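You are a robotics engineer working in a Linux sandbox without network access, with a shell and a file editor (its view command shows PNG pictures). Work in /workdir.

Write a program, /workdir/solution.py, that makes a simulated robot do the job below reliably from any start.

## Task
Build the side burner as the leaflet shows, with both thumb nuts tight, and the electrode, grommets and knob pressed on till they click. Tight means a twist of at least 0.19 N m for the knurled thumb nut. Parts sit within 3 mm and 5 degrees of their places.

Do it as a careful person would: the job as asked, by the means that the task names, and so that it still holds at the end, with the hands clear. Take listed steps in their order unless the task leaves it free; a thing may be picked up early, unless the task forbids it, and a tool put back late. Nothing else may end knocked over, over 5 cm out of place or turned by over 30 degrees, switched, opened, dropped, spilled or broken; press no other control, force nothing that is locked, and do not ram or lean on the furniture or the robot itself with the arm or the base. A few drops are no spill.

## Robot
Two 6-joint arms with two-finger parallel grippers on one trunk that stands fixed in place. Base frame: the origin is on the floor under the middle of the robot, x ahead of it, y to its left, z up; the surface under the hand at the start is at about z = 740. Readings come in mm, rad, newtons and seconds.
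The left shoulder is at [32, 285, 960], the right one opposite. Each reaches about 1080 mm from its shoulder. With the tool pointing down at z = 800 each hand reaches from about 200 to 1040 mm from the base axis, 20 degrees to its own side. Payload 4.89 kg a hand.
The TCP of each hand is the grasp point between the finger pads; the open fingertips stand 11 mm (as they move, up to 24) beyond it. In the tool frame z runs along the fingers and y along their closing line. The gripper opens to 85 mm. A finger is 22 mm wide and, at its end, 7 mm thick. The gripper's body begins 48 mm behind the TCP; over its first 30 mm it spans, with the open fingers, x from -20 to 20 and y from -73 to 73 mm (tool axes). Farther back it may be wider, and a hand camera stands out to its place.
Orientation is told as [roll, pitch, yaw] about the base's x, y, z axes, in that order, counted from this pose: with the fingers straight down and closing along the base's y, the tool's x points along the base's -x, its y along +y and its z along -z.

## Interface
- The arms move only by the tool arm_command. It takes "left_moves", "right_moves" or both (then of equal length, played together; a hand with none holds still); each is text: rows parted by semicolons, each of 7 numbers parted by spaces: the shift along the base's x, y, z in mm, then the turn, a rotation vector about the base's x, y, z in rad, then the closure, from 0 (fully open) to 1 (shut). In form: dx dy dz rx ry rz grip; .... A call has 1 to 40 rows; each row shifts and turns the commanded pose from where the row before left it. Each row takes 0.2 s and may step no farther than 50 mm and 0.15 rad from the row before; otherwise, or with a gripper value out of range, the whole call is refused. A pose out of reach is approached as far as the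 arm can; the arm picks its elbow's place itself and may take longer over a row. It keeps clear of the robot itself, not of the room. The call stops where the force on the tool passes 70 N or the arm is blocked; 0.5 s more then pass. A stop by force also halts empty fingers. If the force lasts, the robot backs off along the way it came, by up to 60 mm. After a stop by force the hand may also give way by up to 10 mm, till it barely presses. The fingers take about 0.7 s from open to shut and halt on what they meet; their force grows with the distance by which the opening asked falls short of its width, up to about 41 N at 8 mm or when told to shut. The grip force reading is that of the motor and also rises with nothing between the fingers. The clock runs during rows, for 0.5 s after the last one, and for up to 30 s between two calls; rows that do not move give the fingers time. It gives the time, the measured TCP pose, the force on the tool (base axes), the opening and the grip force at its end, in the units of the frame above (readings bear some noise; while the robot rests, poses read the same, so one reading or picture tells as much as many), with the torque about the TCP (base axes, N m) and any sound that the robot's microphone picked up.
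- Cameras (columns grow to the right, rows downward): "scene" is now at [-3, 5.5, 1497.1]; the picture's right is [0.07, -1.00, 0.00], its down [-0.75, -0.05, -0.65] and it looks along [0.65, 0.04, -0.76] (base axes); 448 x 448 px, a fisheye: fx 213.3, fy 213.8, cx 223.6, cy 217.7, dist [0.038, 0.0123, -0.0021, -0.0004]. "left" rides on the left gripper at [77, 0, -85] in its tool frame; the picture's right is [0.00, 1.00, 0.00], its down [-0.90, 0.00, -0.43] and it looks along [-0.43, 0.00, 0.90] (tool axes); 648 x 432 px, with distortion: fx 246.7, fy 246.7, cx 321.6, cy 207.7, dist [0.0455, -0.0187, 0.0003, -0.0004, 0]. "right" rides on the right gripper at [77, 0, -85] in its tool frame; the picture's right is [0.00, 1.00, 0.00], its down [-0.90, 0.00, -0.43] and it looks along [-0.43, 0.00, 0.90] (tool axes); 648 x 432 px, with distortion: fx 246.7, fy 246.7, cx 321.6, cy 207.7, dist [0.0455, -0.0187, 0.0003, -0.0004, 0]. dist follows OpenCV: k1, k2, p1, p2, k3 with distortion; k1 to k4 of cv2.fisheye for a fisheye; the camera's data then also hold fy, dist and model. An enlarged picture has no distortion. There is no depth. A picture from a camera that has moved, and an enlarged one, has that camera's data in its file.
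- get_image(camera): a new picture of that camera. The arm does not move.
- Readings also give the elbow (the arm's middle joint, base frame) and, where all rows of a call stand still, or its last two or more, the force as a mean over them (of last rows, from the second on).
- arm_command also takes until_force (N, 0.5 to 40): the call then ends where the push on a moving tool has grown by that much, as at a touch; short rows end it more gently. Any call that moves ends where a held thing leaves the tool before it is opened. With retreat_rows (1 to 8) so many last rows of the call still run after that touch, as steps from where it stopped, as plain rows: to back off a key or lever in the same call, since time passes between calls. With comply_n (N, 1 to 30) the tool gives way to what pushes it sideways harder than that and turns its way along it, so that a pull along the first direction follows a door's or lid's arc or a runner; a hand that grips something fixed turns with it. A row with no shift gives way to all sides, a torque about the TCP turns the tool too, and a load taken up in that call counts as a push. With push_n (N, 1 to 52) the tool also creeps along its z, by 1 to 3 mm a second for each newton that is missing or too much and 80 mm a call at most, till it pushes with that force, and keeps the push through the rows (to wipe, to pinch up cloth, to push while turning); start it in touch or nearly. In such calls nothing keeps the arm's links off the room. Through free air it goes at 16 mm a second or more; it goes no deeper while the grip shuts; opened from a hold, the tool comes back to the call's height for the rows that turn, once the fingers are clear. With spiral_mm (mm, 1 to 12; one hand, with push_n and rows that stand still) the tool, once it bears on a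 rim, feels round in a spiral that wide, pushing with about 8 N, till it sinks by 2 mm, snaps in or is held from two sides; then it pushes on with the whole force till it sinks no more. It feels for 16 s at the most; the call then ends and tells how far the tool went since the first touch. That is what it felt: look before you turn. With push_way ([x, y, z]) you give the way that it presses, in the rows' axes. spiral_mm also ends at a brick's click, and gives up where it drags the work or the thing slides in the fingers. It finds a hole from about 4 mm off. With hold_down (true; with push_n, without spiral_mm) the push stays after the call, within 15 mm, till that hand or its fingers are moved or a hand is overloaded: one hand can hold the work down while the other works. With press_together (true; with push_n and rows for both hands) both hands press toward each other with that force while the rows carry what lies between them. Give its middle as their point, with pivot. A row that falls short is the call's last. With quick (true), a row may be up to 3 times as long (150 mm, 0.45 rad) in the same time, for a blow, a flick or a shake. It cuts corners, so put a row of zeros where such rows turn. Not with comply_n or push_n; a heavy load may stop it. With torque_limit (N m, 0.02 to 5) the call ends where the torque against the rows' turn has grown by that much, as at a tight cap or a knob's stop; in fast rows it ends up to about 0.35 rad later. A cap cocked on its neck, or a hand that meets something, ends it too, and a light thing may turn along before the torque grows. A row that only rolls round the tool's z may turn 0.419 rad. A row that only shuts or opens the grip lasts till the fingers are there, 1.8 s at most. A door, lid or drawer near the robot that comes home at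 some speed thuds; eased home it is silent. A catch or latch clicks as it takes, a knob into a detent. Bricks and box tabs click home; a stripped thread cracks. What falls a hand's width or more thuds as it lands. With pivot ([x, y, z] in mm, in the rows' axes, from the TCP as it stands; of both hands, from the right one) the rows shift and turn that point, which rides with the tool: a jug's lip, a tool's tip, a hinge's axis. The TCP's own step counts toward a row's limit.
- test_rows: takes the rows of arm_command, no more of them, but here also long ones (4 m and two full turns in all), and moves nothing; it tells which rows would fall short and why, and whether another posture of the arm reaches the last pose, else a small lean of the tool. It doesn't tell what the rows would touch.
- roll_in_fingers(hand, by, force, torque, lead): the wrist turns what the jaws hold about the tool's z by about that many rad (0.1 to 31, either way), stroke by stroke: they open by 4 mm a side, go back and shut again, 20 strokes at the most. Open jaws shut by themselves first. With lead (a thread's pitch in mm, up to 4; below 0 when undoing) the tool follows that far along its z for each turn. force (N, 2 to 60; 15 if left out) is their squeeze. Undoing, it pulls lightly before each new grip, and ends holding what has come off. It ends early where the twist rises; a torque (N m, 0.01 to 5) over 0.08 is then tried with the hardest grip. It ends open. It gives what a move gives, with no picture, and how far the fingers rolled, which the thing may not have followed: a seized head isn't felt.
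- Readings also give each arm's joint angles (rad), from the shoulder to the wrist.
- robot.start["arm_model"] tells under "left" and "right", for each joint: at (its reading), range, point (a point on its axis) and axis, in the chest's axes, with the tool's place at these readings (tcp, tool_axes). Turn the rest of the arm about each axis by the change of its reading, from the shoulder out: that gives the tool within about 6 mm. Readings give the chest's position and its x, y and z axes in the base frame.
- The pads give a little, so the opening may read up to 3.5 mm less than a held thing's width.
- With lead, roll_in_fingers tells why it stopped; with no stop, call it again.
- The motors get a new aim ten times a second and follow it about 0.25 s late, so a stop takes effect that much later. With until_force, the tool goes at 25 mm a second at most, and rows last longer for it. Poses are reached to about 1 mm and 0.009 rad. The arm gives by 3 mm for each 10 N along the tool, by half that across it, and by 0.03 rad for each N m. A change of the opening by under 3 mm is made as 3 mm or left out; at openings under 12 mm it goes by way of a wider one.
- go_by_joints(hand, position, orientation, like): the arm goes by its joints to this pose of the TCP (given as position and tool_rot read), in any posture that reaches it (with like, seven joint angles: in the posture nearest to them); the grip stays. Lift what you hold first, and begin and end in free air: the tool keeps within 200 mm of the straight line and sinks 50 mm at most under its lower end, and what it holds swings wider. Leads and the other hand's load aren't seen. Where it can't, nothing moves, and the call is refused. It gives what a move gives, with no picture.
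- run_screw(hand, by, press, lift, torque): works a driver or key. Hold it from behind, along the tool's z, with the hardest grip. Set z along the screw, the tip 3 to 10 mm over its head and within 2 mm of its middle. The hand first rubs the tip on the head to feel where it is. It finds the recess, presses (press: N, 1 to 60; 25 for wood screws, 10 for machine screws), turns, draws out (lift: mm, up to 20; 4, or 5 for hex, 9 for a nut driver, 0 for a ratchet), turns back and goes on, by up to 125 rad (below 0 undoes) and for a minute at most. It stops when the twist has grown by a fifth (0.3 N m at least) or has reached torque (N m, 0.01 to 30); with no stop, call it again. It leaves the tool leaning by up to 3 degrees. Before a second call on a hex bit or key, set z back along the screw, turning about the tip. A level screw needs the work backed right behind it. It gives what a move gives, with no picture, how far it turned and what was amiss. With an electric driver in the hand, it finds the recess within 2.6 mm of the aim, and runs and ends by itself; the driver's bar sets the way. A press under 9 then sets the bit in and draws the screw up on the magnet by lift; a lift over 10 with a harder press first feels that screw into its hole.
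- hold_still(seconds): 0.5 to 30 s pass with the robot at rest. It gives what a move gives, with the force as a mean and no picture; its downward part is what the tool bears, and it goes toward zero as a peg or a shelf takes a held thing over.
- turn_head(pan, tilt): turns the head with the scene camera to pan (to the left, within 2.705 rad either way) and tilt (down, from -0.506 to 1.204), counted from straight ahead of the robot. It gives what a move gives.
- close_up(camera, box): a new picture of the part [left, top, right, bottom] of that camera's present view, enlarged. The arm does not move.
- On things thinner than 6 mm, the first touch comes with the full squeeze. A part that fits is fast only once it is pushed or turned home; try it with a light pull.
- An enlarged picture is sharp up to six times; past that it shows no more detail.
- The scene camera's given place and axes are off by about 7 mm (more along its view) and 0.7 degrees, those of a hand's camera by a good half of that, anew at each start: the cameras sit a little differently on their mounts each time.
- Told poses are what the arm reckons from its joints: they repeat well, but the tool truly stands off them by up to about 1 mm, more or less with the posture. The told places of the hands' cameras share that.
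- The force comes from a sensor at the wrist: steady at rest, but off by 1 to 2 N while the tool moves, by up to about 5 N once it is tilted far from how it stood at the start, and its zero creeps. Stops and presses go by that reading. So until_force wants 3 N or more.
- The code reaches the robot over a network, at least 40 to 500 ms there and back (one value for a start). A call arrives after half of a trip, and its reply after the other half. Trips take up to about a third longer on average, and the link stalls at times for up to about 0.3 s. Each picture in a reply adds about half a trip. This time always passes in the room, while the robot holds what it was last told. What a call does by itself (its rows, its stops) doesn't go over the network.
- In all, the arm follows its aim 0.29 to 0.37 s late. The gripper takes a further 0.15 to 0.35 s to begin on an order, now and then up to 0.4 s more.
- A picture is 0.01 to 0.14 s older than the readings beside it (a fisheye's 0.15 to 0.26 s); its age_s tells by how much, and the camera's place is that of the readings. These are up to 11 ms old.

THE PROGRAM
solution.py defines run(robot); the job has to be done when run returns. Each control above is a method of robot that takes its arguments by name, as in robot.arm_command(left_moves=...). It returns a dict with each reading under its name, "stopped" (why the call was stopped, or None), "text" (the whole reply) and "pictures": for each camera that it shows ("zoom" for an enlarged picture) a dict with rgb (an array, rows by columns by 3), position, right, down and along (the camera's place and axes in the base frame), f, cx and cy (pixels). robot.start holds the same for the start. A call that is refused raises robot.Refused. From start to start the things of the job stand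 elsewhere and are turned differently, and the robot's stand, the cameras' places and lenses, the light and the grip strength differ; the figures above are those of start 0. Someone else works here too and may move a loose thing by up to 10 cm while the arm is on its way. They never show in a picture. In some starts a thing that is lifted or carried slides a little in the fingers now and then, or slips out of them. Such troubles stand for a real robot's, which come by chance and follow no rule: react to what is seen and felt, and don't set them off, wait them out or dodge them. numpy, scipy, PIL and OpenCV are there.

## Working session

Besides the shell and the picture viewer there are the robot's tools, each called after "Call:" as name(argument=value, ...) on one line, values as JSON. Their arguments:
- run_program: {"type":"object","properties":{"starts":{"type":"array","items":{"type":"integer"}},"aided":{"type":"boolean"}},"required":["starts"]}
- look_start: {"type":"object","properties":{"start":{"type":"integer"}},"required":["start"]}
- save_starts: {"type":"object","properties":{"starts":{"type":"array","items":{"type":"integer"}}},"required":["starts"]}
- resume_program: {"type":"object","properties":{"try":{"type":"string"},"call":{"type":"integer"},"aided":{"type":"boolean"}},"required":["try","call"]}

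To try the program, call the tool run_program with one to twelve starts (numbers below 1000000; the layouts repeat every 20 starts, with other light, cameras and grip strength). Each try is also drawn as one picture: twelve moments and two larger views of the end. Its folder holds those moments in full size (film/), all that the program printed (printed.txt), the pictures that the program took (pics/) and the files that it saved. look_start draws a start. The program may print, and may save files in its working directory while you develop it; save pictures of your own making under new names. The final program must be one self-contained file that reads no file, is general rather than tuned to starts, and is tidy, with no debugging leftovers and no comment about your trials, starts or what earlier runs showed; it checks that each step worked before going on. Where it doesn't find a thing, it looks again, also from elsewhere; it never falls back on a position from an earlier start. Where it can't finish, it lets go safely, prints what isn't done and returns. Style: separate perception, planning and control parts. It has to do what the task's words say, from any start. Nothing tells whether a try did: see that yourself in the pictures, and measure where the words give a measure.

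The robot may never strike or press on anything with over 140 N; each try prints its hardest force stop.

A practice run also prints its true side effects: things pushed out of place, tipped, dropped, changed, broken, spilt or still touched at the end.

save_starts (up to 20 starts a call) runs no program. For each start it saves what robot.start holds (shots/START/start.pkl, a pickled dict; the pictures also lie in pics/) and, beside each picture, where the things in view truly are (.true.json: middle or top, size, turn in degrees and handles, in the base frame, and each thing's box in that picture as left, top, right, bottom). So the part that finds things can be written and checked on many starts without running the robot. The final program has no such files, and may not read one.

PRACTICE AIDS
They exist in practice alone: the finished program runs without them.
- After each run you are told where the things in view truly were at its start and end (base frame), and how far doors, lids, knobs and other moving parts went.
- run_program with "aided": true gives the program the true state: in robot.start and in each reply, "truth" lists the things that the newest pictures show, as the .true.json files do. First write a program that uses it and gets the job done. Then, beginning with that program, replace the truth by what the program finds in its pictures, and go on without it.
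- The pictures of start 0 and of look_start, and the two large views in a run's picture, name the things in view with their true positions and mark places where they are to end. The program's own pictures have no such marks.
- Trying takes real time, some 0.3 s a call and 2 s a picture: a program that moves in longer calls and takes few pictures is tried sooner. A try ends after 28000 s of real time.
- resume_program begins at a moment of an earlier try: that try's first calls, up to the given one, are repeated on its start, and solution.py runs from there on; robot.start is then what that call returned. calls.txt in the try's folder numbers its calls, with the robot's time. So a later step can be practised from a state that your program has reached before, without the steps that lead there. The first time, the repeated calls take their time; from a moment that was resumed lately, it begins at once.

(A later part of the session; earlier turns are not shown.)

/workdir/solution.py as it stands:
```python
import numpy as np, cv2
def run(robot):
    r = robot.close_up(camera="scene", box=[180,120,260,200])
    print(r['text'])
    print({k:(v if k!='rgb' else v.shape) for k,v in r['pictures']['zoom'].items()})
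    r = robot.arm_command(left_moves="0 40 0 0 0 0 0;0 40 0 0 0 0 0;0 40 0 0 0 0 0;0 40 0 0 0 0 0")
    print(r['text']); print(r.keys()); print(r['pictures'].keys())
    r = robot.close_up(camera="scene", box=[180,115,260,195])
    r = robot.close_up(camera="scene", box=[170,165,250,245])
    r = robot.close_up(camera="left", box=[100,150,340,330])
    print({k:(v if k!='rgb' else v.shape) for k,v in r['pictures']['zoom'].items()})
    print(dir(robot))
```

View /workdir/runs/002_start0/pics/003_zoom.png

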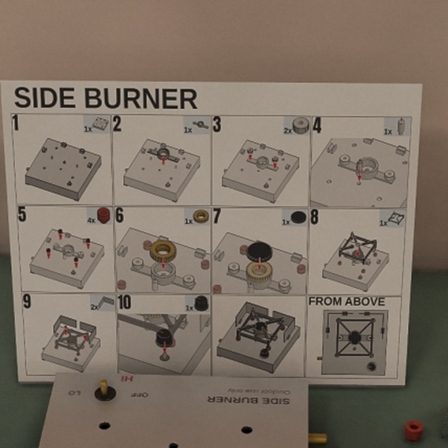

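View /workdir/runs/002_start0/film.png

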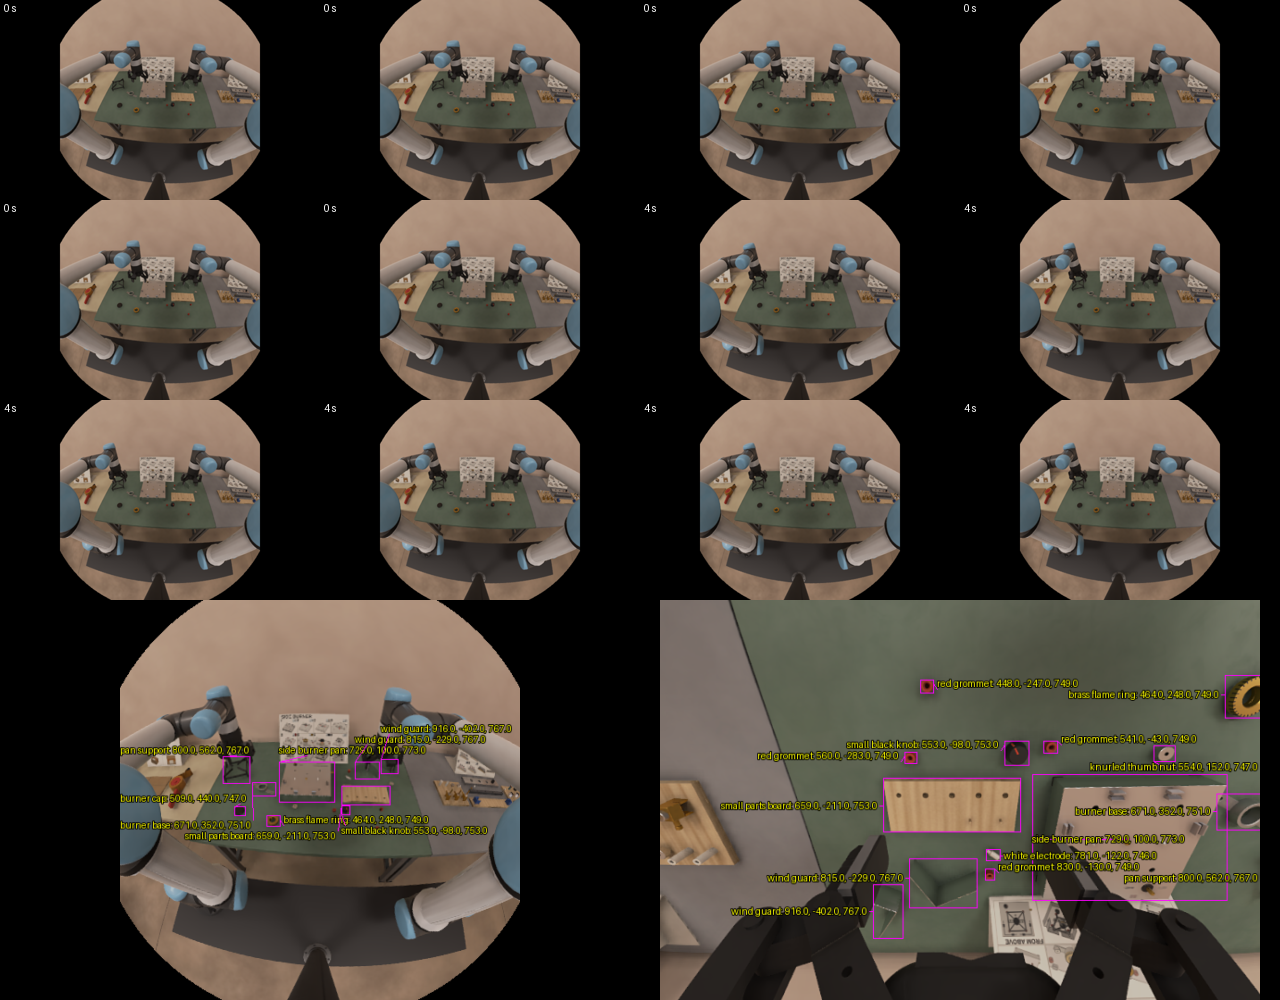

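```bash
mkdir -p /workdir/dev && cd /workdir/dev && cat > xlib.py <<'EOF'
import numpy as np, cv2, math, json, pickle
from scipy.spatial.transform import Rotation as Rot
R0 = np.diag([-1., 1., -1.])
def rpy2R(r): return Rot.from_euler('xyz', r).as_matrix() @ R0
def Rz(a): return Rot.from_rotvec([0,0,a]).as_matrix()
def Ry(a): return Rot.from_rotvec([0,a,0]).as_matrix()
def Rx(a): return Rot.from_rotvec([a,0,0]).as_matrix()
class X:
    def __init__(s, robot):
        s.r = robot; s.st = dict(robot.start); s.grip={'left':0,'right':0}
    def up(s, r):
        s.st.update({k:v for k,v in r.items() if k not in('pictures',)}); return r
    def pose(s,h): return np.array(s.st[h+'_position'],float), rpy2R(s.st[h+'_tool_rot'])
    def move(s,h,p,R=None,grip=None,step=40,astep=0.14,**kw):
        p0,Rc=s.pose(h)
        if R is None: R=Rc
        if grip is not None: s.grip[h]=grip
        d=np.array(p,float)-p0; w=Rot.from_matrix(R@Rc.T).as_rotvec()
        n=max(1,int(math.ceil(max(np.linalg.norm(d)/step,np.linalg.norm(w)/astep))))
        row=' '.join(f'{x:.5f}' for x in [*(d/n),*(w/n),s.grip[h]])
        while n>0:
            k=min(n,40); n-=k
            r=s.up(s.r.arm_command(**{h+'_moves':';'.join([row]*k)},**kw))
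            if r['stopped']: print('STOPPED',r['stopped']); break
        return r
    def zoom(s,c,box): return s.r.close_up(camera=c,box=[int(b) for b in box])['pictures']['zoom']
    def img(s,c): return s.r.get_image(camera=c)['pictures'][c]
    def show(s,h):
        print(h,s.st['time_s'],s.st[h+'_position'],s.st[h+'_tool_rot'],'F',s.st[h+'_ft_force'],'T',s.st[h+'_torque'],'w',s.st[h+'_gripper_width'],s.st[h+'_grasp_force'],s.st['stopped'])
EOF
cat > e1.py <<'EOF'
def run(robot):
    x=X(robot)
    x.move('left',[720,100,1060],Ry(-0.5)@R0); x.show('left')
    x.img('left')
    x.move('left',[800,100,1020],Ry(-0.9)@R0); x.show('left')
    x.img('left')
    for b in [[160,20,400,180],[320,20,560,180],[160,120,400,280],[320,120,560,280]]:
        x.zoom('left',b)
EOF
cat xlib.py e1.py > ../solution.py
```

```text
(no output)
```

Call:
run_program(starts=[0], aided=true)

```text
start 0: the program ran to its end; ended at 7 s after 8 calls; force stops 0; side effects: none; picture: runs/003_start0/film.png
truly, at the start (base frame, mm): side burner pan middle [729.0, 100.0, 773.0], turned 91.0 degrees; burner base middle [671.0, 352.0, 751.0], turned -115.0 degrees; brass flame ring middle [464.0, 248.0, 749.0], turned 9.0 degrees; burner cap middle [509.0, 440.0, 747.0], turned -65.0 degrees; pan support middle [800.0, 562.0, 767.0], turned 111.0 degrees; wind guard middle [815.0, -229.0, 767.0], turned -151.0 degrees; wind guard middle [916.0, -402.0, 767.0], turned -30.0 degrees; red grommet middle [541.0, -43.0, 749.0], turned -69.0 degrees; red grommet middle [830.0, -130.0, 749.0], turned -153.0 degrees; red grommet middle [448.0, -247.0, 749.0], turned 149.0 degrees; red grommet middle [560.0, -283.0, 749.0], turned 176.0 degrees; white electrode middle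 [781.0, -122.0, 746.0], turned -129.0 degrees; small black knob middle [553.0, -98.0, 753.0], turned 29.0 degrees; knurled thumb nut middle [554.0, 152.0, 747.0], turned -54.0 degrees; knurled thumb nut middle [744.0, -374.0, 747.0], turned -167.0 degrees; small parts board middle [659.0, -211.0, 753.0], turned -90.0 degrees
truly, at the end (base frame, mm): side burner pan middle [729.0, 100.0, 773.0], turned 91.0 degrees; burner base middle [671.0, 352.0, 751.0], turned -115.0 degrees; brass flame ring middle [464.0, 248.0, 749.0], turned 9.0 degrees; burner cap middle [509.0, 440.0, 747.0], turned -65.0 degrees; pan support middle [800.0, 562.0, 767.0], turned 111.0 degrees; wind guard middle [815.0, -229.0, 767.0], turned -151.0 degrees; wind guard middle [916.0, -402.0, 767.0], turned -30.0 degrees; red grommet middle [541.0, -43.0, 749.0], turned -69.0 degrees; red grommet middle [830.0, -130.0, 749.0], turned -153.0 degrees; red grommet middle [448.0, -247.0, 749.0], turned 149.0 degrees; red grommet middle [560.0, -283.0, 749.0], turned 176.0 degrees; white electrode middle [781.0, -122.0, 746.0], turned -129.0 degrees; small black knob middle [553.0, -98.0, 753.0], turned 29.0 degrees; knurled thumb nut middle [554.0, 152.0, 747.0], turned -54.0 degrees; leaflet middle [997.0, 90.0, 873.0], turned -87.0 degrees; small parts board middle [659.0, -211.0, 753.0], turned -90.0 degrees
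left 2.0 [720.2, 100.1, 1060.5] [-0.002, -0.492, 0.003] F [-1.6, 0.7, -2.1] T [-0.09, -0.36, -0.07] w 85.3 0.0 None
left 4.1 [799.6, 99.6, 1019.3] [0.0, -0.904, 0.002] F [-3.4, 1.0, -4.8] T [-0.1, -0.83, -0.11] w 85.3 0.0 None
```

View /workdir/runs/003_start0/pics/004_left.png

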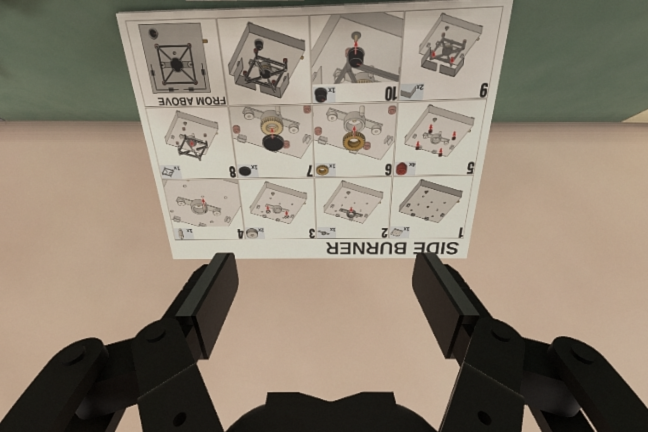

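View /workdir/runs/003_start0/pics/002_left.png

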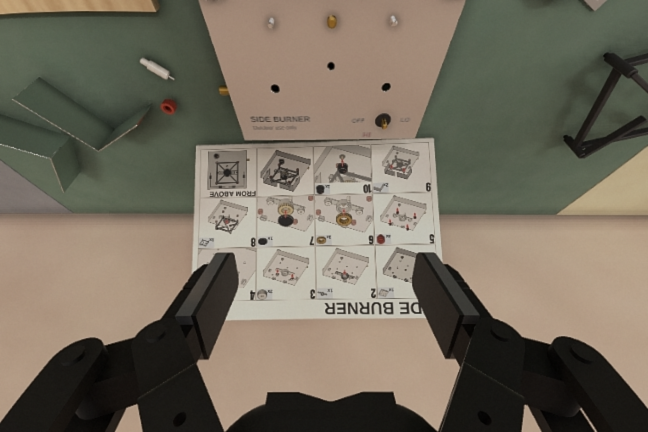

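```bash
cd /workdir/dev && cat > e1.py <<'EOF'
def run(robot):
    x=X(robot)
    x.move('left',[720,100,1060],Ry(-0.5)@R0)
    x.move('left',[800,100,1020],Ry(-0.9)@R0); x.show('left')
    P={1:(433,205),2:(353,205),3:(279,205),4:(203,205),5:(438,140),6:(353,140),7:(272,140),8:(190,140),9:(450,55),10:(357,57),11:(265,60),12:(175,62)}
    for k,(u,v) in P.items():
        z=x.zoom('left',[u-54,v-50,u+54,v+50])
        cv2.imwrite(f'panel{k}.png',z['rgb'][::-1,::-1,::-1])
    x.move('left',[720,100,1060],R0)
    x.move('left',[700,100,920],Ry(0.44)@R0); x.show('left')
    x.img('left')
    x.move('left',[650,100,900],R0); x.show('left')
    x.img('left')
EOF
cat xlib.py e1.py > ../solution.py
```

```text
(no output)
```

Call:
run_program(starts=[0])

```text
start 0: the program ran to its end; ended at 16 s after 19 calls; force stops 0; side effects: none; picture: runs/004_start0/film.png
truly, at the start (base frame, mm): side burner pan middle [729.0, 100.0, 773.0], turned 91.0 degrees; burner base middle [671.0, 352.0, 751.0], turned -115.0 degrees; brass flame ring middle [464.0, 248.0, 749.0], turned 9.0 degrees; burner cap middle [509.0, 440.0, 747.0], turned -65.0 degrees; pan support middle [800.0, 562.0, 767.0], turned 111.0 degrees; wind guard middle [815.0, -229.0, 767.0], turned -151.0 degrees; wind guard middle [916.0, -402.0, 767.0], turned -30.0 degrees; red grommet middle [541.0, -43.0, 749.0], turned -69.0 degrees; red grommet middle [830.0, -130.0, 749.0], turned -153.0 degrees; red grommet middle [448.0, -247.0, 749.0], turned 149.0 degrees; red grommet middle [560.0, -283.0, 749.0], turned 176.0 degrees; white electrode middle [781.0, -122.0, 746.0], turned -129.0 degrees; small black knob middle [553.0, -98.0, 753.0], turned 29.0 degrees; knurled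 thumb nut middle [554.0, 152.0, 747.0], turned -54.0 degrees; knurled thumb nut middle [744.0, -374.0, 747.0], turned -167.0 degrees; small parts board middle [659.0, -211.0, 753.0], turned -90.0 degrees
truly, at the end (base frame, mm): side burner pan middle [729.0, 100.0, 773.0], turned 91.0 degrees; burner base middle [671.0, 352.0, 751.0], turned -115.0 degrees; brass flame ring middle [464.0, 248.0, 749.0], turned 9.0 degrees; burner cap middle [509.0, 440.0, 747.0], turned -65.0 degrees; pan support middle [800.0, 562.0, 767.0], turned 111.0 degrees; wind guard middle [815.0, -229.0, 767.0], turned -151.0 degrees; wind guard middle [916.0, -402.0, 767.0], turned -30.0 degrees; red grommet middle [541.0, -43.0, 749.0], turned -69.0 degrees; red grommet middle [830.0, -130.0, 749.0], turned -153.0 degrees; red grommet middle [448.0, -247.0, 749.0], turned 149.0 degrees; red grommet middle [560.0, -283.0, 749.0], turned 176.0 degrees; white electrode middle [781.0, -122.0, 746.0], turned -129.0 degrees; small black knob middle [553.0, -98.0, 753.0], turned 29.0 degrees; knurled thumb nut middle [554.0, 152.0, 747.0], turned -54.0 degrees; small parts board middle [659.0, -211.0, 753.0], turned -90.0 degrees; leaflet middle [997.0, 90.0, 873.0], turned -87.0 degrees
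left 3.7 [799.7, 100.0, 1019.2] [0.007, -0.906, -0.004] F [-3.6, 1.0, -4.3] T [-0.09, -0.81, -0.13] w 85.3 0.1 None
left 13.4 [699.5, 100.3, 919.6] [0.0, 0.445, 0.0] F [0.6, -1.1, 2.5] T [0.14, -0.07, -0.08] w 85.3 0.0 None
left 15.5 [650.3, 100.1, 899.6] [0.002, 0.0, 0.001] F [0.5, -0.2, -0.4] T [0.04, 0.08, -0.01] w 85.3 0.0 None
```

```bash
cd /workdir; ls runs/004_start0 runs/004_start0/pics; python3 - <<'EOF'
import cv2,numpy as np
d='/workdir/runs/004_start0/'
ims=[cv2.imread(d+f'panel{k}.png') for k in range(1,13)]
print([i.shape for i in ims])
ims=[cv2.resize(i,(600,556),interpolation=cv2.INTER_CUBIC) for i in ims]
cv2.imwrite('/workdir/pics/leafA.png',np.vstack([np.hstack(ims[0:3]),np.hstack(ims[3:6])]))
cv2.imwrite('/workdir/pics/leafB.png',np.vstack([np.hstack(ims[6:9]),np.hstack(ims[9:12])]))
EOF
```

```text
runs/004_start0:
calls.txt
film
film.png
panel1.png
panel10.png
panel11.png
panel12.png
panel2.png
panel3.png
panel4.png
panel5.png
panel6.png
panel7.png
panel8.png
panel9.png
pics
printed.txt
solution.py

runs/004_start0/pics:
000_left.json
000_left.png
000_right.json
000_right.png
000_scene.json
000_scene.png
003_zoom.json
003_zoom.png
004_zoom.json
004_zoom.png
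005_zoom.json
005_zoom.png
006_zoom.json
006_zoom.png
008_zoom.json
008_zoom.png
009_zoom.json
009_zoom.png
010_zoom.json
010_zoom.png
011_zoom.json
011_zoom.png
012_zoom.json
012_zoom.png
013_zoom.json
013_zoom.png
014_zoom.json
014_zoom.png
015_zoom.json
015_zoom.png
019_left.json
019_left.png
021_left.json
021_left.png
[(436, 648, 3), (436, 648, 3), (436, 648, 3), (436, 648, 3), (436, 648, 3), (436, 648, 3), (436, 648, 3), (436, 648, 3), (436, 648, 3), (436, 648, 3), (436, 648, 3), (436, 648, 3)]
```

View /workdir/pics/leafA.png

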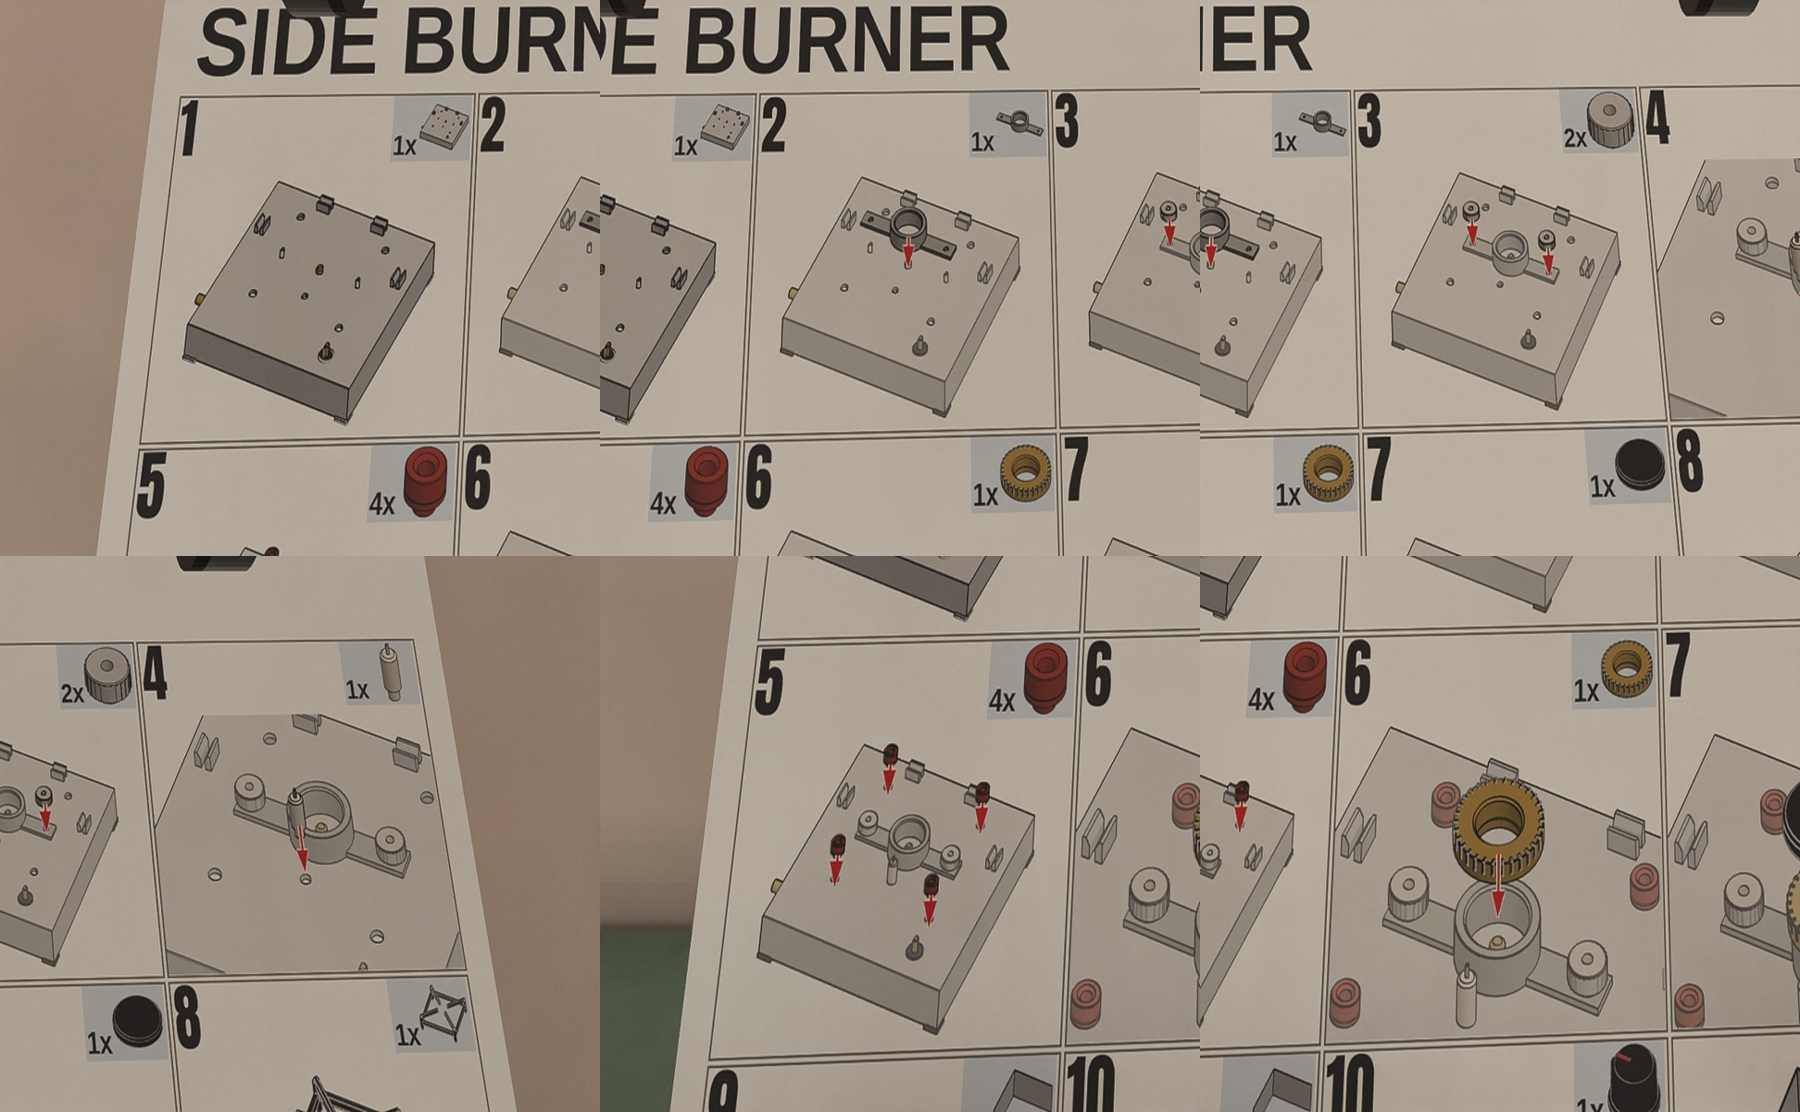

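View /workdir/pics/leafB.png

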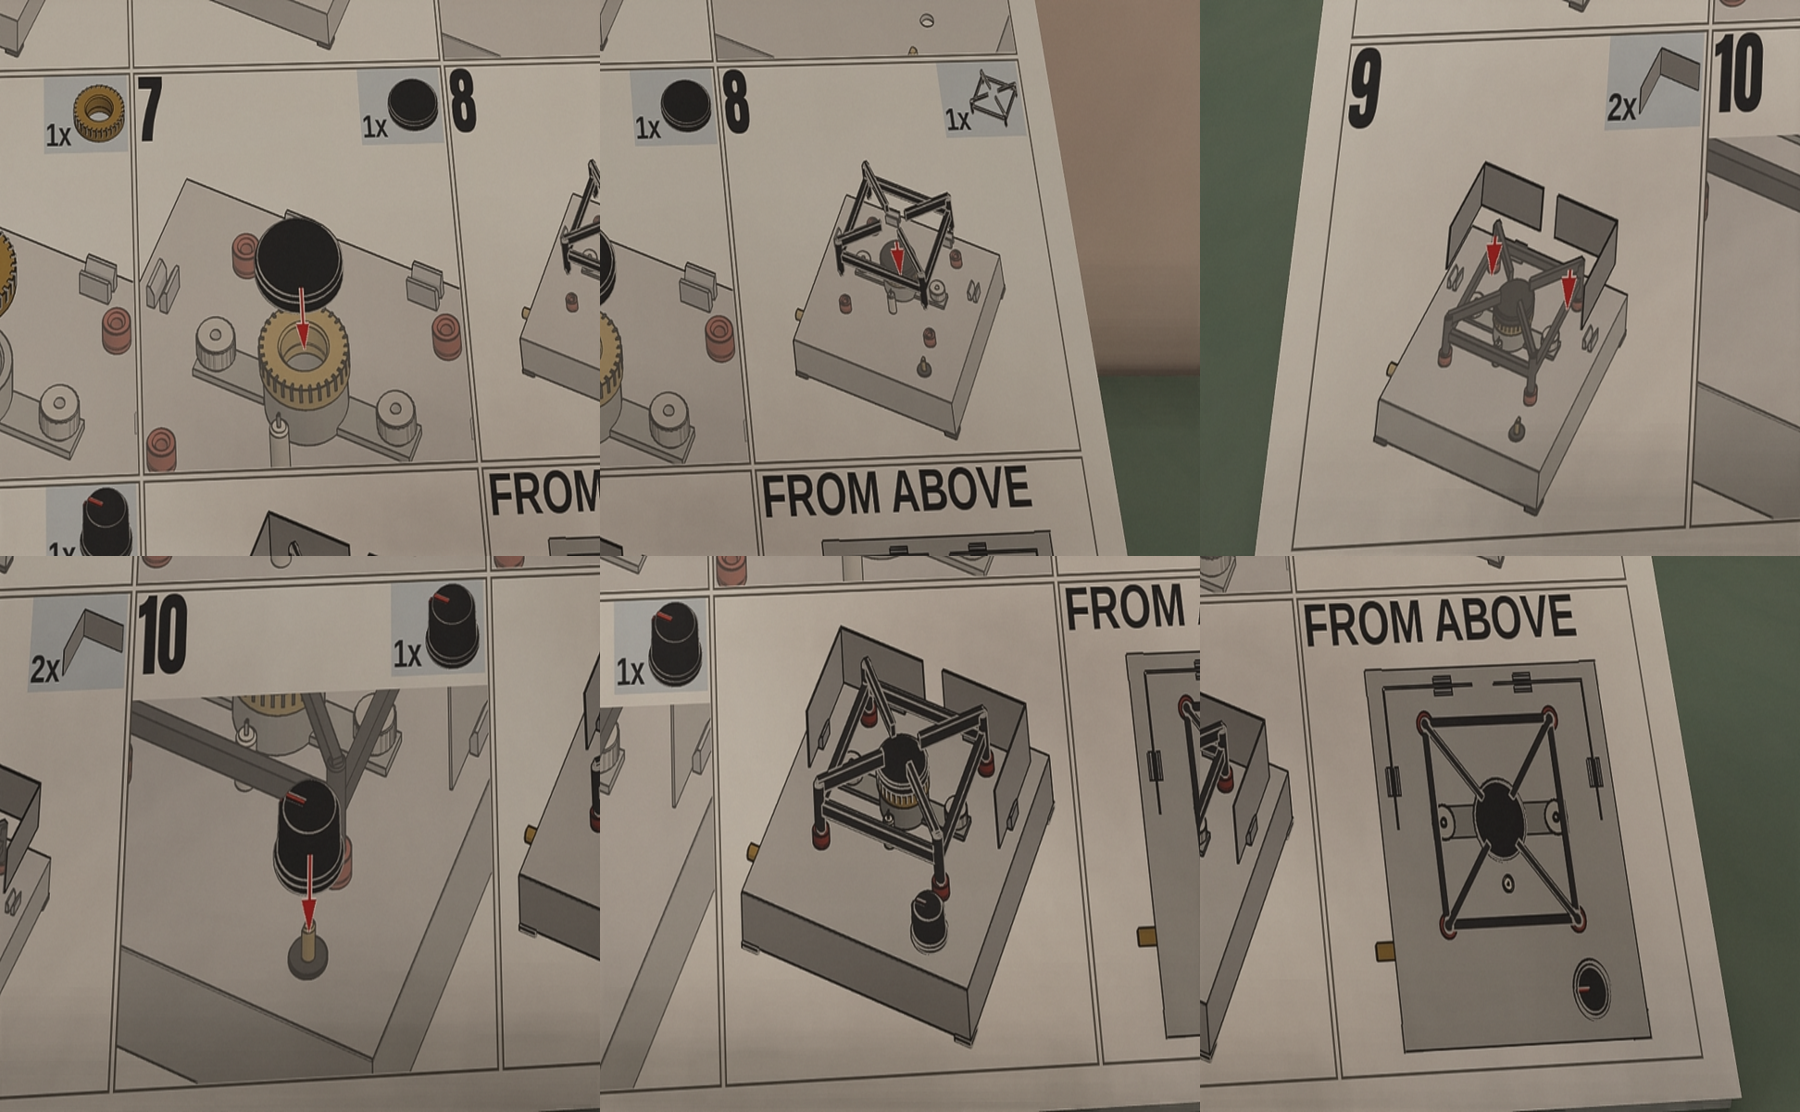

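View /workdir/runs/004_start0/pics/019_left.png

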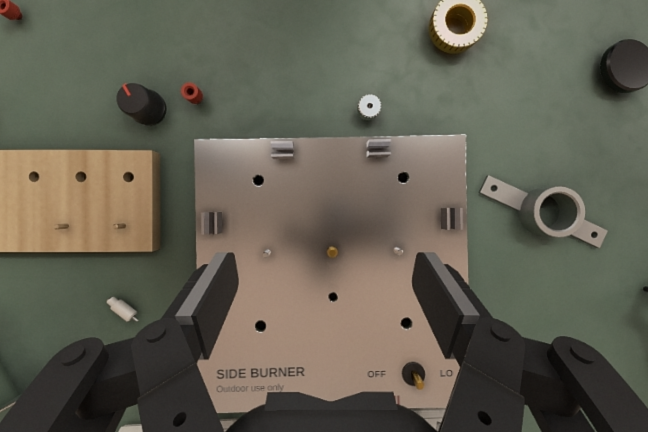

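View /workdir/runs/004_start0/pics/021_left.png

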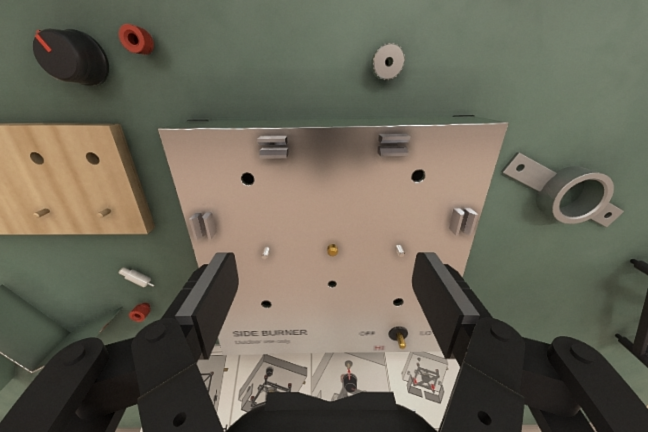

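Call:
look_start(start=13)

```text
time_s: 0.0
left_position: [559.3, 31.8, 1049.8]
left_tool_rot: [0.0, 0.002, 0.0]
left_ft_force: [0.0, 0.0, 0.0]
left_torque: [0.0, 0.0, 0.0]
left_gripper_width: 85.2
left_grasp_force: 0.0
left_joint angles: [0.447, 0.318, 0.0, 1.436, 1.752, 1.571, 0.447]
left_elbow: [177.2, 356.1, 1364.1]
right_position: [582.9, -448.6, 1036.8]
right_tool_rot: [0.0, 0.0, 0.0]
right_ft_force: [0.0, 0.0, 0.0]
right_torque: [0.0, 0.0, 0.0]
right_gripper_width: 85.2
right_grasp_force: 0.0
right_joint angles: [-0.314, 0.068, 0.0, 1.775, 1.843, 1.571, -0.314]
right_elbow: [89.1, -422.0, 1384.0]
chest position: [-0.0, -0.1, 960.1]
chest axes: [[1.0, 0.0, 0.0], [0.0, 1.0, 0.0], [0.0, 0.0, 1.0]]
head pan, tilt: [-0.127, 0.846]
pictures: runs/005_start13/pics/000_scene.png, runs/005_start13/pics/000_right.png, runs/005_start13/pics/000_left.png
```

View /workdir/runs/005_start13/pics/000_right.png

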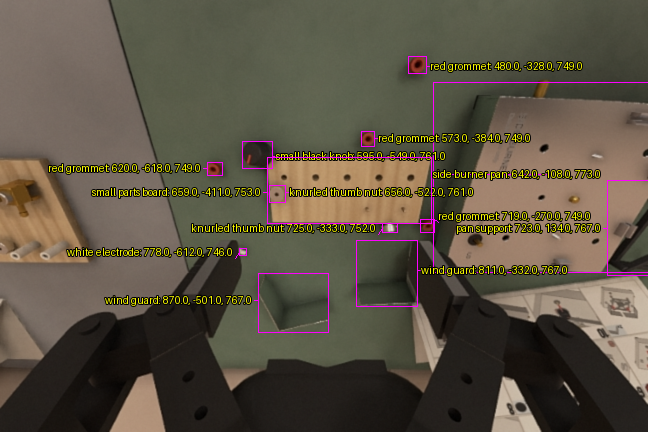

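```bash
cd /workdir; python3 - <<'EOF'
import cv2, numpy as np
for nm,ss in [('A',range(0,9)),('B',range(9,18))]:
    ims=[cv2.imread(f'/workdir/shots/{i}/pics/000_right.png') for i in ss]
    rows=[np.hstack(ims[i*3:i*3+3]) for i in range(3)]
    cv2.imwrite(f'/workdir/pics/all_right{nm}.png',np.vstack(rows))
EOF
```

```text
(no output)
```

View /workdir/pics/all_rightB.png

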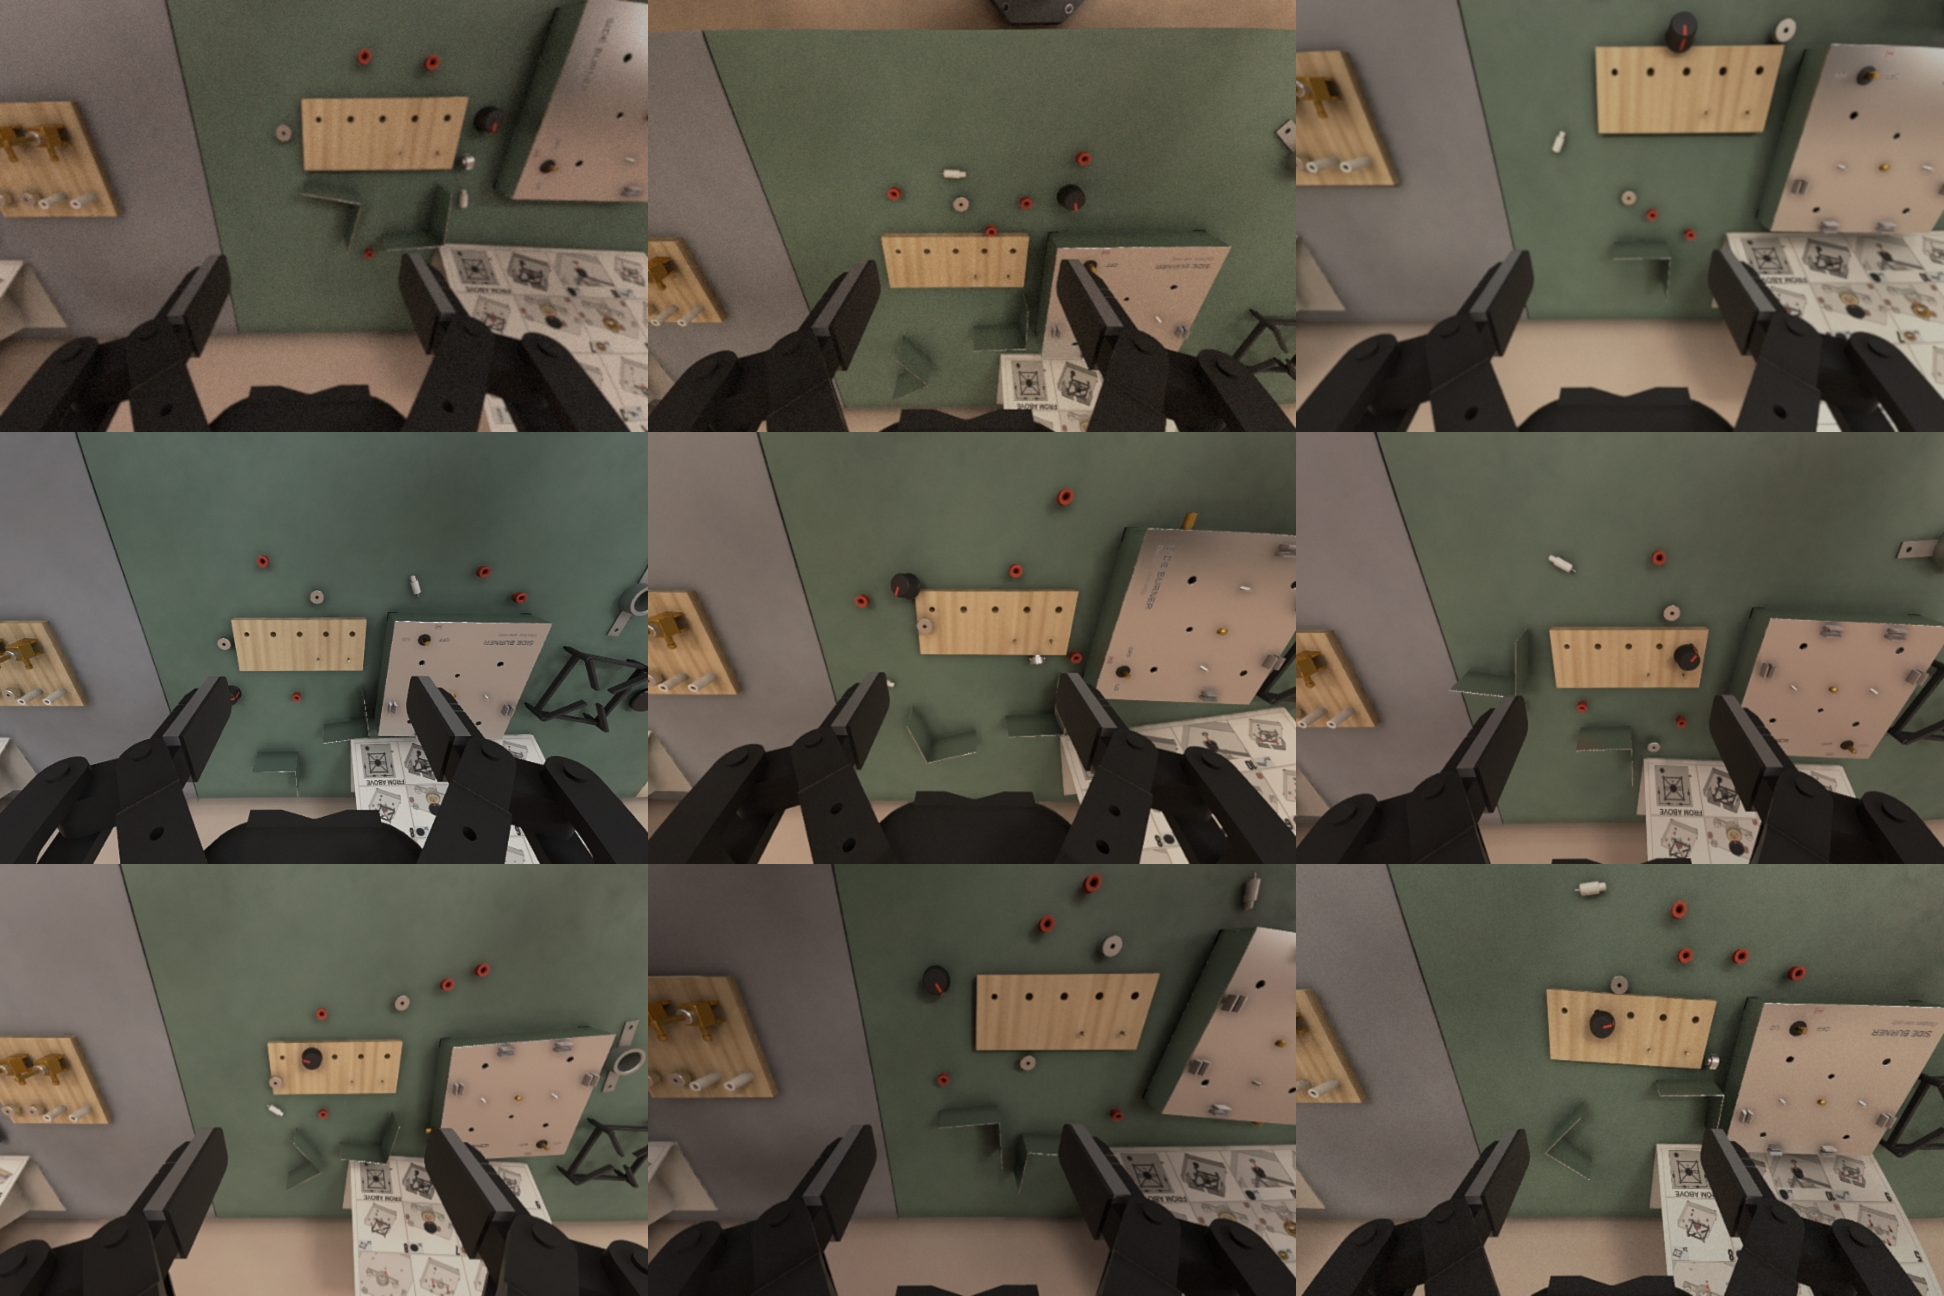

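```bash
cd /workdir/dev && cat > e2.py <<'EOF'
import time
def run(robot):
    x=X(robot)
    log=[]
    def shot(h,tag,boxes=()):
        p=x.img(h); log.append((tag,dict(x.st,text='',truth=None),p))
        for b in boxes:
            log.append((tag+'z',dict(x.st,text='',truth=None),x.zoom(h,b)))
    c=np.array([712,100,780.])
    for yaw in [0,0.8,1.57,2.5,-0.8,-1.57,-2.5]:
        R=Rz(yaw)@R0
        x.move('left',c+Rz(yaw)@[60,0,110],R); x.show('left')
        shot('left',f'y{yaw}',[[160,0,484,216]])
    x.move('left',c+[60,0,150],R0)
    for pit,rol in [(0.44,0),(-0.4,0),(0,0.4),(0,-0.4)]:
        R=Rx(rol)@Ry(pit)@R0
        x.move('left',c+R@[-60,0,-130],R); x.show('left')
        shot('left',f'p{pit}r{rol}',[[160,0,484,216]])
    pickle.dump(log,open('log.pkl','wb'))
EOF
cat xlib.py e2.py > ../solution.py
```

```text
(no output)
```

Call:
run_program(starts=[0], aided=true)

```text
start 0: the program ran to its end; ended at 36 s after 34 calls; force stops 0; side effects: none; picture: runs/006_start0/film.png
truly, at the start (base frame, mm): side burner pan middle [729.0, 100.0, 773.0], turned 91.0 degrees; burner base middle [671.0, 352.0, 751.0], turned -115.0 degrees; brass flame ring middle [464.0, 248.0, 749.0], turned 9.0 degrees; burner cap middle [509.0, 440.0, 747.0], turned -65.0 degrees; pan support middle [800.0, 562.0, 767.0], turned 111.0 degrees; wind guard middle [815.0, -229.0, 767.0], turned -151.0 degrees; wind guard middle [916.0, -402.0, 767.0], turned -30.0 degrees; red grommet middle [541.0, -43.0, 749.0], turned -69.0 degrees; red grommet middle [830.0, -130.0, 749.0], turned -153.0 degrees; red grommet middle [448.0, -247.0, 749.0], turned 149.0 degrees; red grommet middle [560.0, -283.0, 749.0], turned 176.0 degrees; white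 electrode middle [781.0, -122.0, 746.0], turned -129.0 degrees; small black knob middle [553.0, -98.0, 753.0], turned 29.0 degrees; knurled thumb nut middle [554.0, 152.0, 747.0], turned -54.0 degrees; knurled thumb nut middle [744.0, -374.0, 747.0], turned -167.0 degrees; small parts board middle [659.0, -211.0, 753.0], turned -90.0 degrees
truly, at the end (base frame, mm): side burner pan middle [729.0, 100.0, 773.0], turned 91.0 degrees; burner base middle [671.0, 352.0, 751.0], turned -115.0 degrees; brass flame ring middle [464.0, 248.0, 749.0], turned 9.0 degrees; burner cap middle [509.0, 440.0, 747.0], turned -65.0 degrees; pan support middle [800.0, 562.0, 767.0], turned 111.0 degrees; wind guard middle [815.0, -229.0, 767.0], turned -151.0 degrees; wind guard middle [916.0, -402.0, 767.0], turned -30.0 degrees; red grommet middle [541.0, -43.0, 749.0], turned -69.0 degrees; red grommet middle [830.0, -130.0, 749.0], turned -153.0 degrees; red grommet middle [448.0, -247.0, 749.0], turned 149.0 degrees; red grommet middle [560.0, -283.0, 749.0], turned 176.0 degrees; white electrode middle [781.0, -122.0, 746.0], turned -129.0 degrees; small black knob middle [553.0, -98.0, 753.0], turned 29.0 degrees; knurled thumb nut middle [554.0, 152.0, 747.0], turned -54.0 degrees; knurled thumb nut middle [744.0, -374.0, 747.0], turned -167.0 degrees; leaflet middle [997.0, 90.0, 873.0], turned -87.0 degrees
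left 2.4 [772.0, 99.4, 889.8] [0.001, 0.004, 0.0] F [-0.3, -0.2, 0.3] T [0.01, -0.05, -0.01] w 85.3 0.0 None
left 5.5 [754.0, 143.6, 890.2] [-0.004, 0.0, 0.8] F [0.2, -0.3, -0.2] T [0.04, 0.02, -0.02] w 85.3 0.0 None
left 8.7 [711.6, 160.4, 890.0] [0.005, -0.002, 1.57] F [0.0, -0.3, 0.0] T [0.05, -0.01, -0.01] w 85.3 0.1 None
left 11.9 [664.1, 135.5, 890.0] [0.0, 0.002, 2.503] F [0.5, -0.3, 0.0] T [0.05, 0.08, -0.02] w 85.3 0.0 None
left 14.3 [674.1, 127.7, 889.8] [0.0, 0.0, 2.816] F [-0.4, 0.2, -0.2] T [-0.05, -0.04, -0.01] w 85.3 0.1 None
left 16.3 [674.0, 127.7, 889.8] [0.0, 0.0, 2.813] F [-0.5, -0.3, -0.1] T [0.03, -0.05, -0.01] w 85.3 0.0 None
left 18.4 [675.0, 128.4, 890.0] [0.0, 0.0, 2.813] F [-0.4, -0.6, -0.2] T [0.09, -0.06, -0.01] w 85.3 0.1 None
left 26.2 [813.8, 101.0, 878.7] [-0.004, 0.374, 0.002] F [1.0, -0.9, 1.6] T [0.13, 0.04, -0.05] w 85.3 0.0 None
left 29.3 [715.8, 99.9, 923.1] [0.0, -0.4, -0.002] F [-1.3, 0.2, -2.2] T [-0.03, -0.28, -0.02] w 85.3 0.2 None
left 32.2 [771.8, 49.0, 900.9] [0.4, 0.002, 0.0] F [-1.0, -0.4, -0.9] T [0.11, -0.09, -0.08] w 85.3 0.0 None
left 35.2 [772.0, 150.2, 899.0] [-0.394, 0.0, 0.002] F [-0.2, -0.7, 0.9] T [0.12, -0.04, 0.01] w 85.3 0.1 None
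```

```bash
cd /workdir; ls runs; ls runs/006*/ runs/006*/pics
```

```text
002_start0
003_start0
004_start0
005_start13
006_start0
runs/006_start0/:
calls.txt
film
film.png
log.pkl
pics
printed.txt
solution.py

runs/006_start0/pics:
000_left.json
000_left.png
000_right.json
000_right.png
000_scene.json
000_scene.png
002_left.json
002_left.png
003_zoom.json
003_zoom.png
006_left.json
006_left.png
007_zoom.json
007_zoom.png
009_left.json
009_left.png
010_zoom.json
010_zoom.png
013_left.json
013_left.png
014_zoom.json
014_zoom.png
016_left.json
016_left.png
017_zoom.json
017_zoom.png
019_left.json
019_left.png
020_zoom.json
020_zoom.png
023_left.json
023_left.png
024_zoom.json
024_zoom.png
028_left.json
028_left.png
029_zoom.json
029_zoom.png
031_left.json
031_left.png
033_zoom.json
033_zoom.png
035_left.json
035_left.png
036_zoom.json
036_zoom.png
039_left.json
039_left.png
040_zoom.json
040_zoom.png
```

```bash
cd /workdir; cat > dev/mont.py <<'EOF'
import sys,cv2,numpy as np,os
def mont(files,out,cols=3,scale=1.0,label=True):
    ims=[]
    for f in files:
        im=cv2.imread(f) if isinstance(f,str) else f.copy()
        if im is None: continue
        if scale!=1: im=cv2.resize(im,None,fx=scale,fy=scale,interpolation=cv2.INTER_AREA if scale<1 else cv2.INTER_CUBIC)
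        if label and isinstance(f,str): cv2.putText(im,os.path.basename(f)[:-4],(3,14),0,0.5,(0,255,255),1)
        ims.append(im)
    H=max(i.shape[0] for i in ims);W=max(i.shape[1] for i in ims)
    rows=(len(ims)+cols-1)//cols
    M=np.zeros((rows*H,cols*W,3),np.uint8)
    for k,i in enumerate(ims):
        r,c=divmod(k,cols); M[r*H:r*H+i.shape[0],c*W:c*W+i.shape[1]]=i
    cv2.imwrite(out,M)
if __name__=='__main__':
    mont(sys.argv[4:],sys.argv[1],int(sys.argv[2]),float(sys.argv[3]))
EOF
cd runs/006_start0/pics; python3 /workdir/dev/mont.py /workdir/pics/m.png 3 1 002_left.png 003_zoom.png 009_left.png 010_zoom.png 013_left.png 014_zoom.png 031_left.png 033_zoom.png 035_left.png
```

```text
(no output)
```

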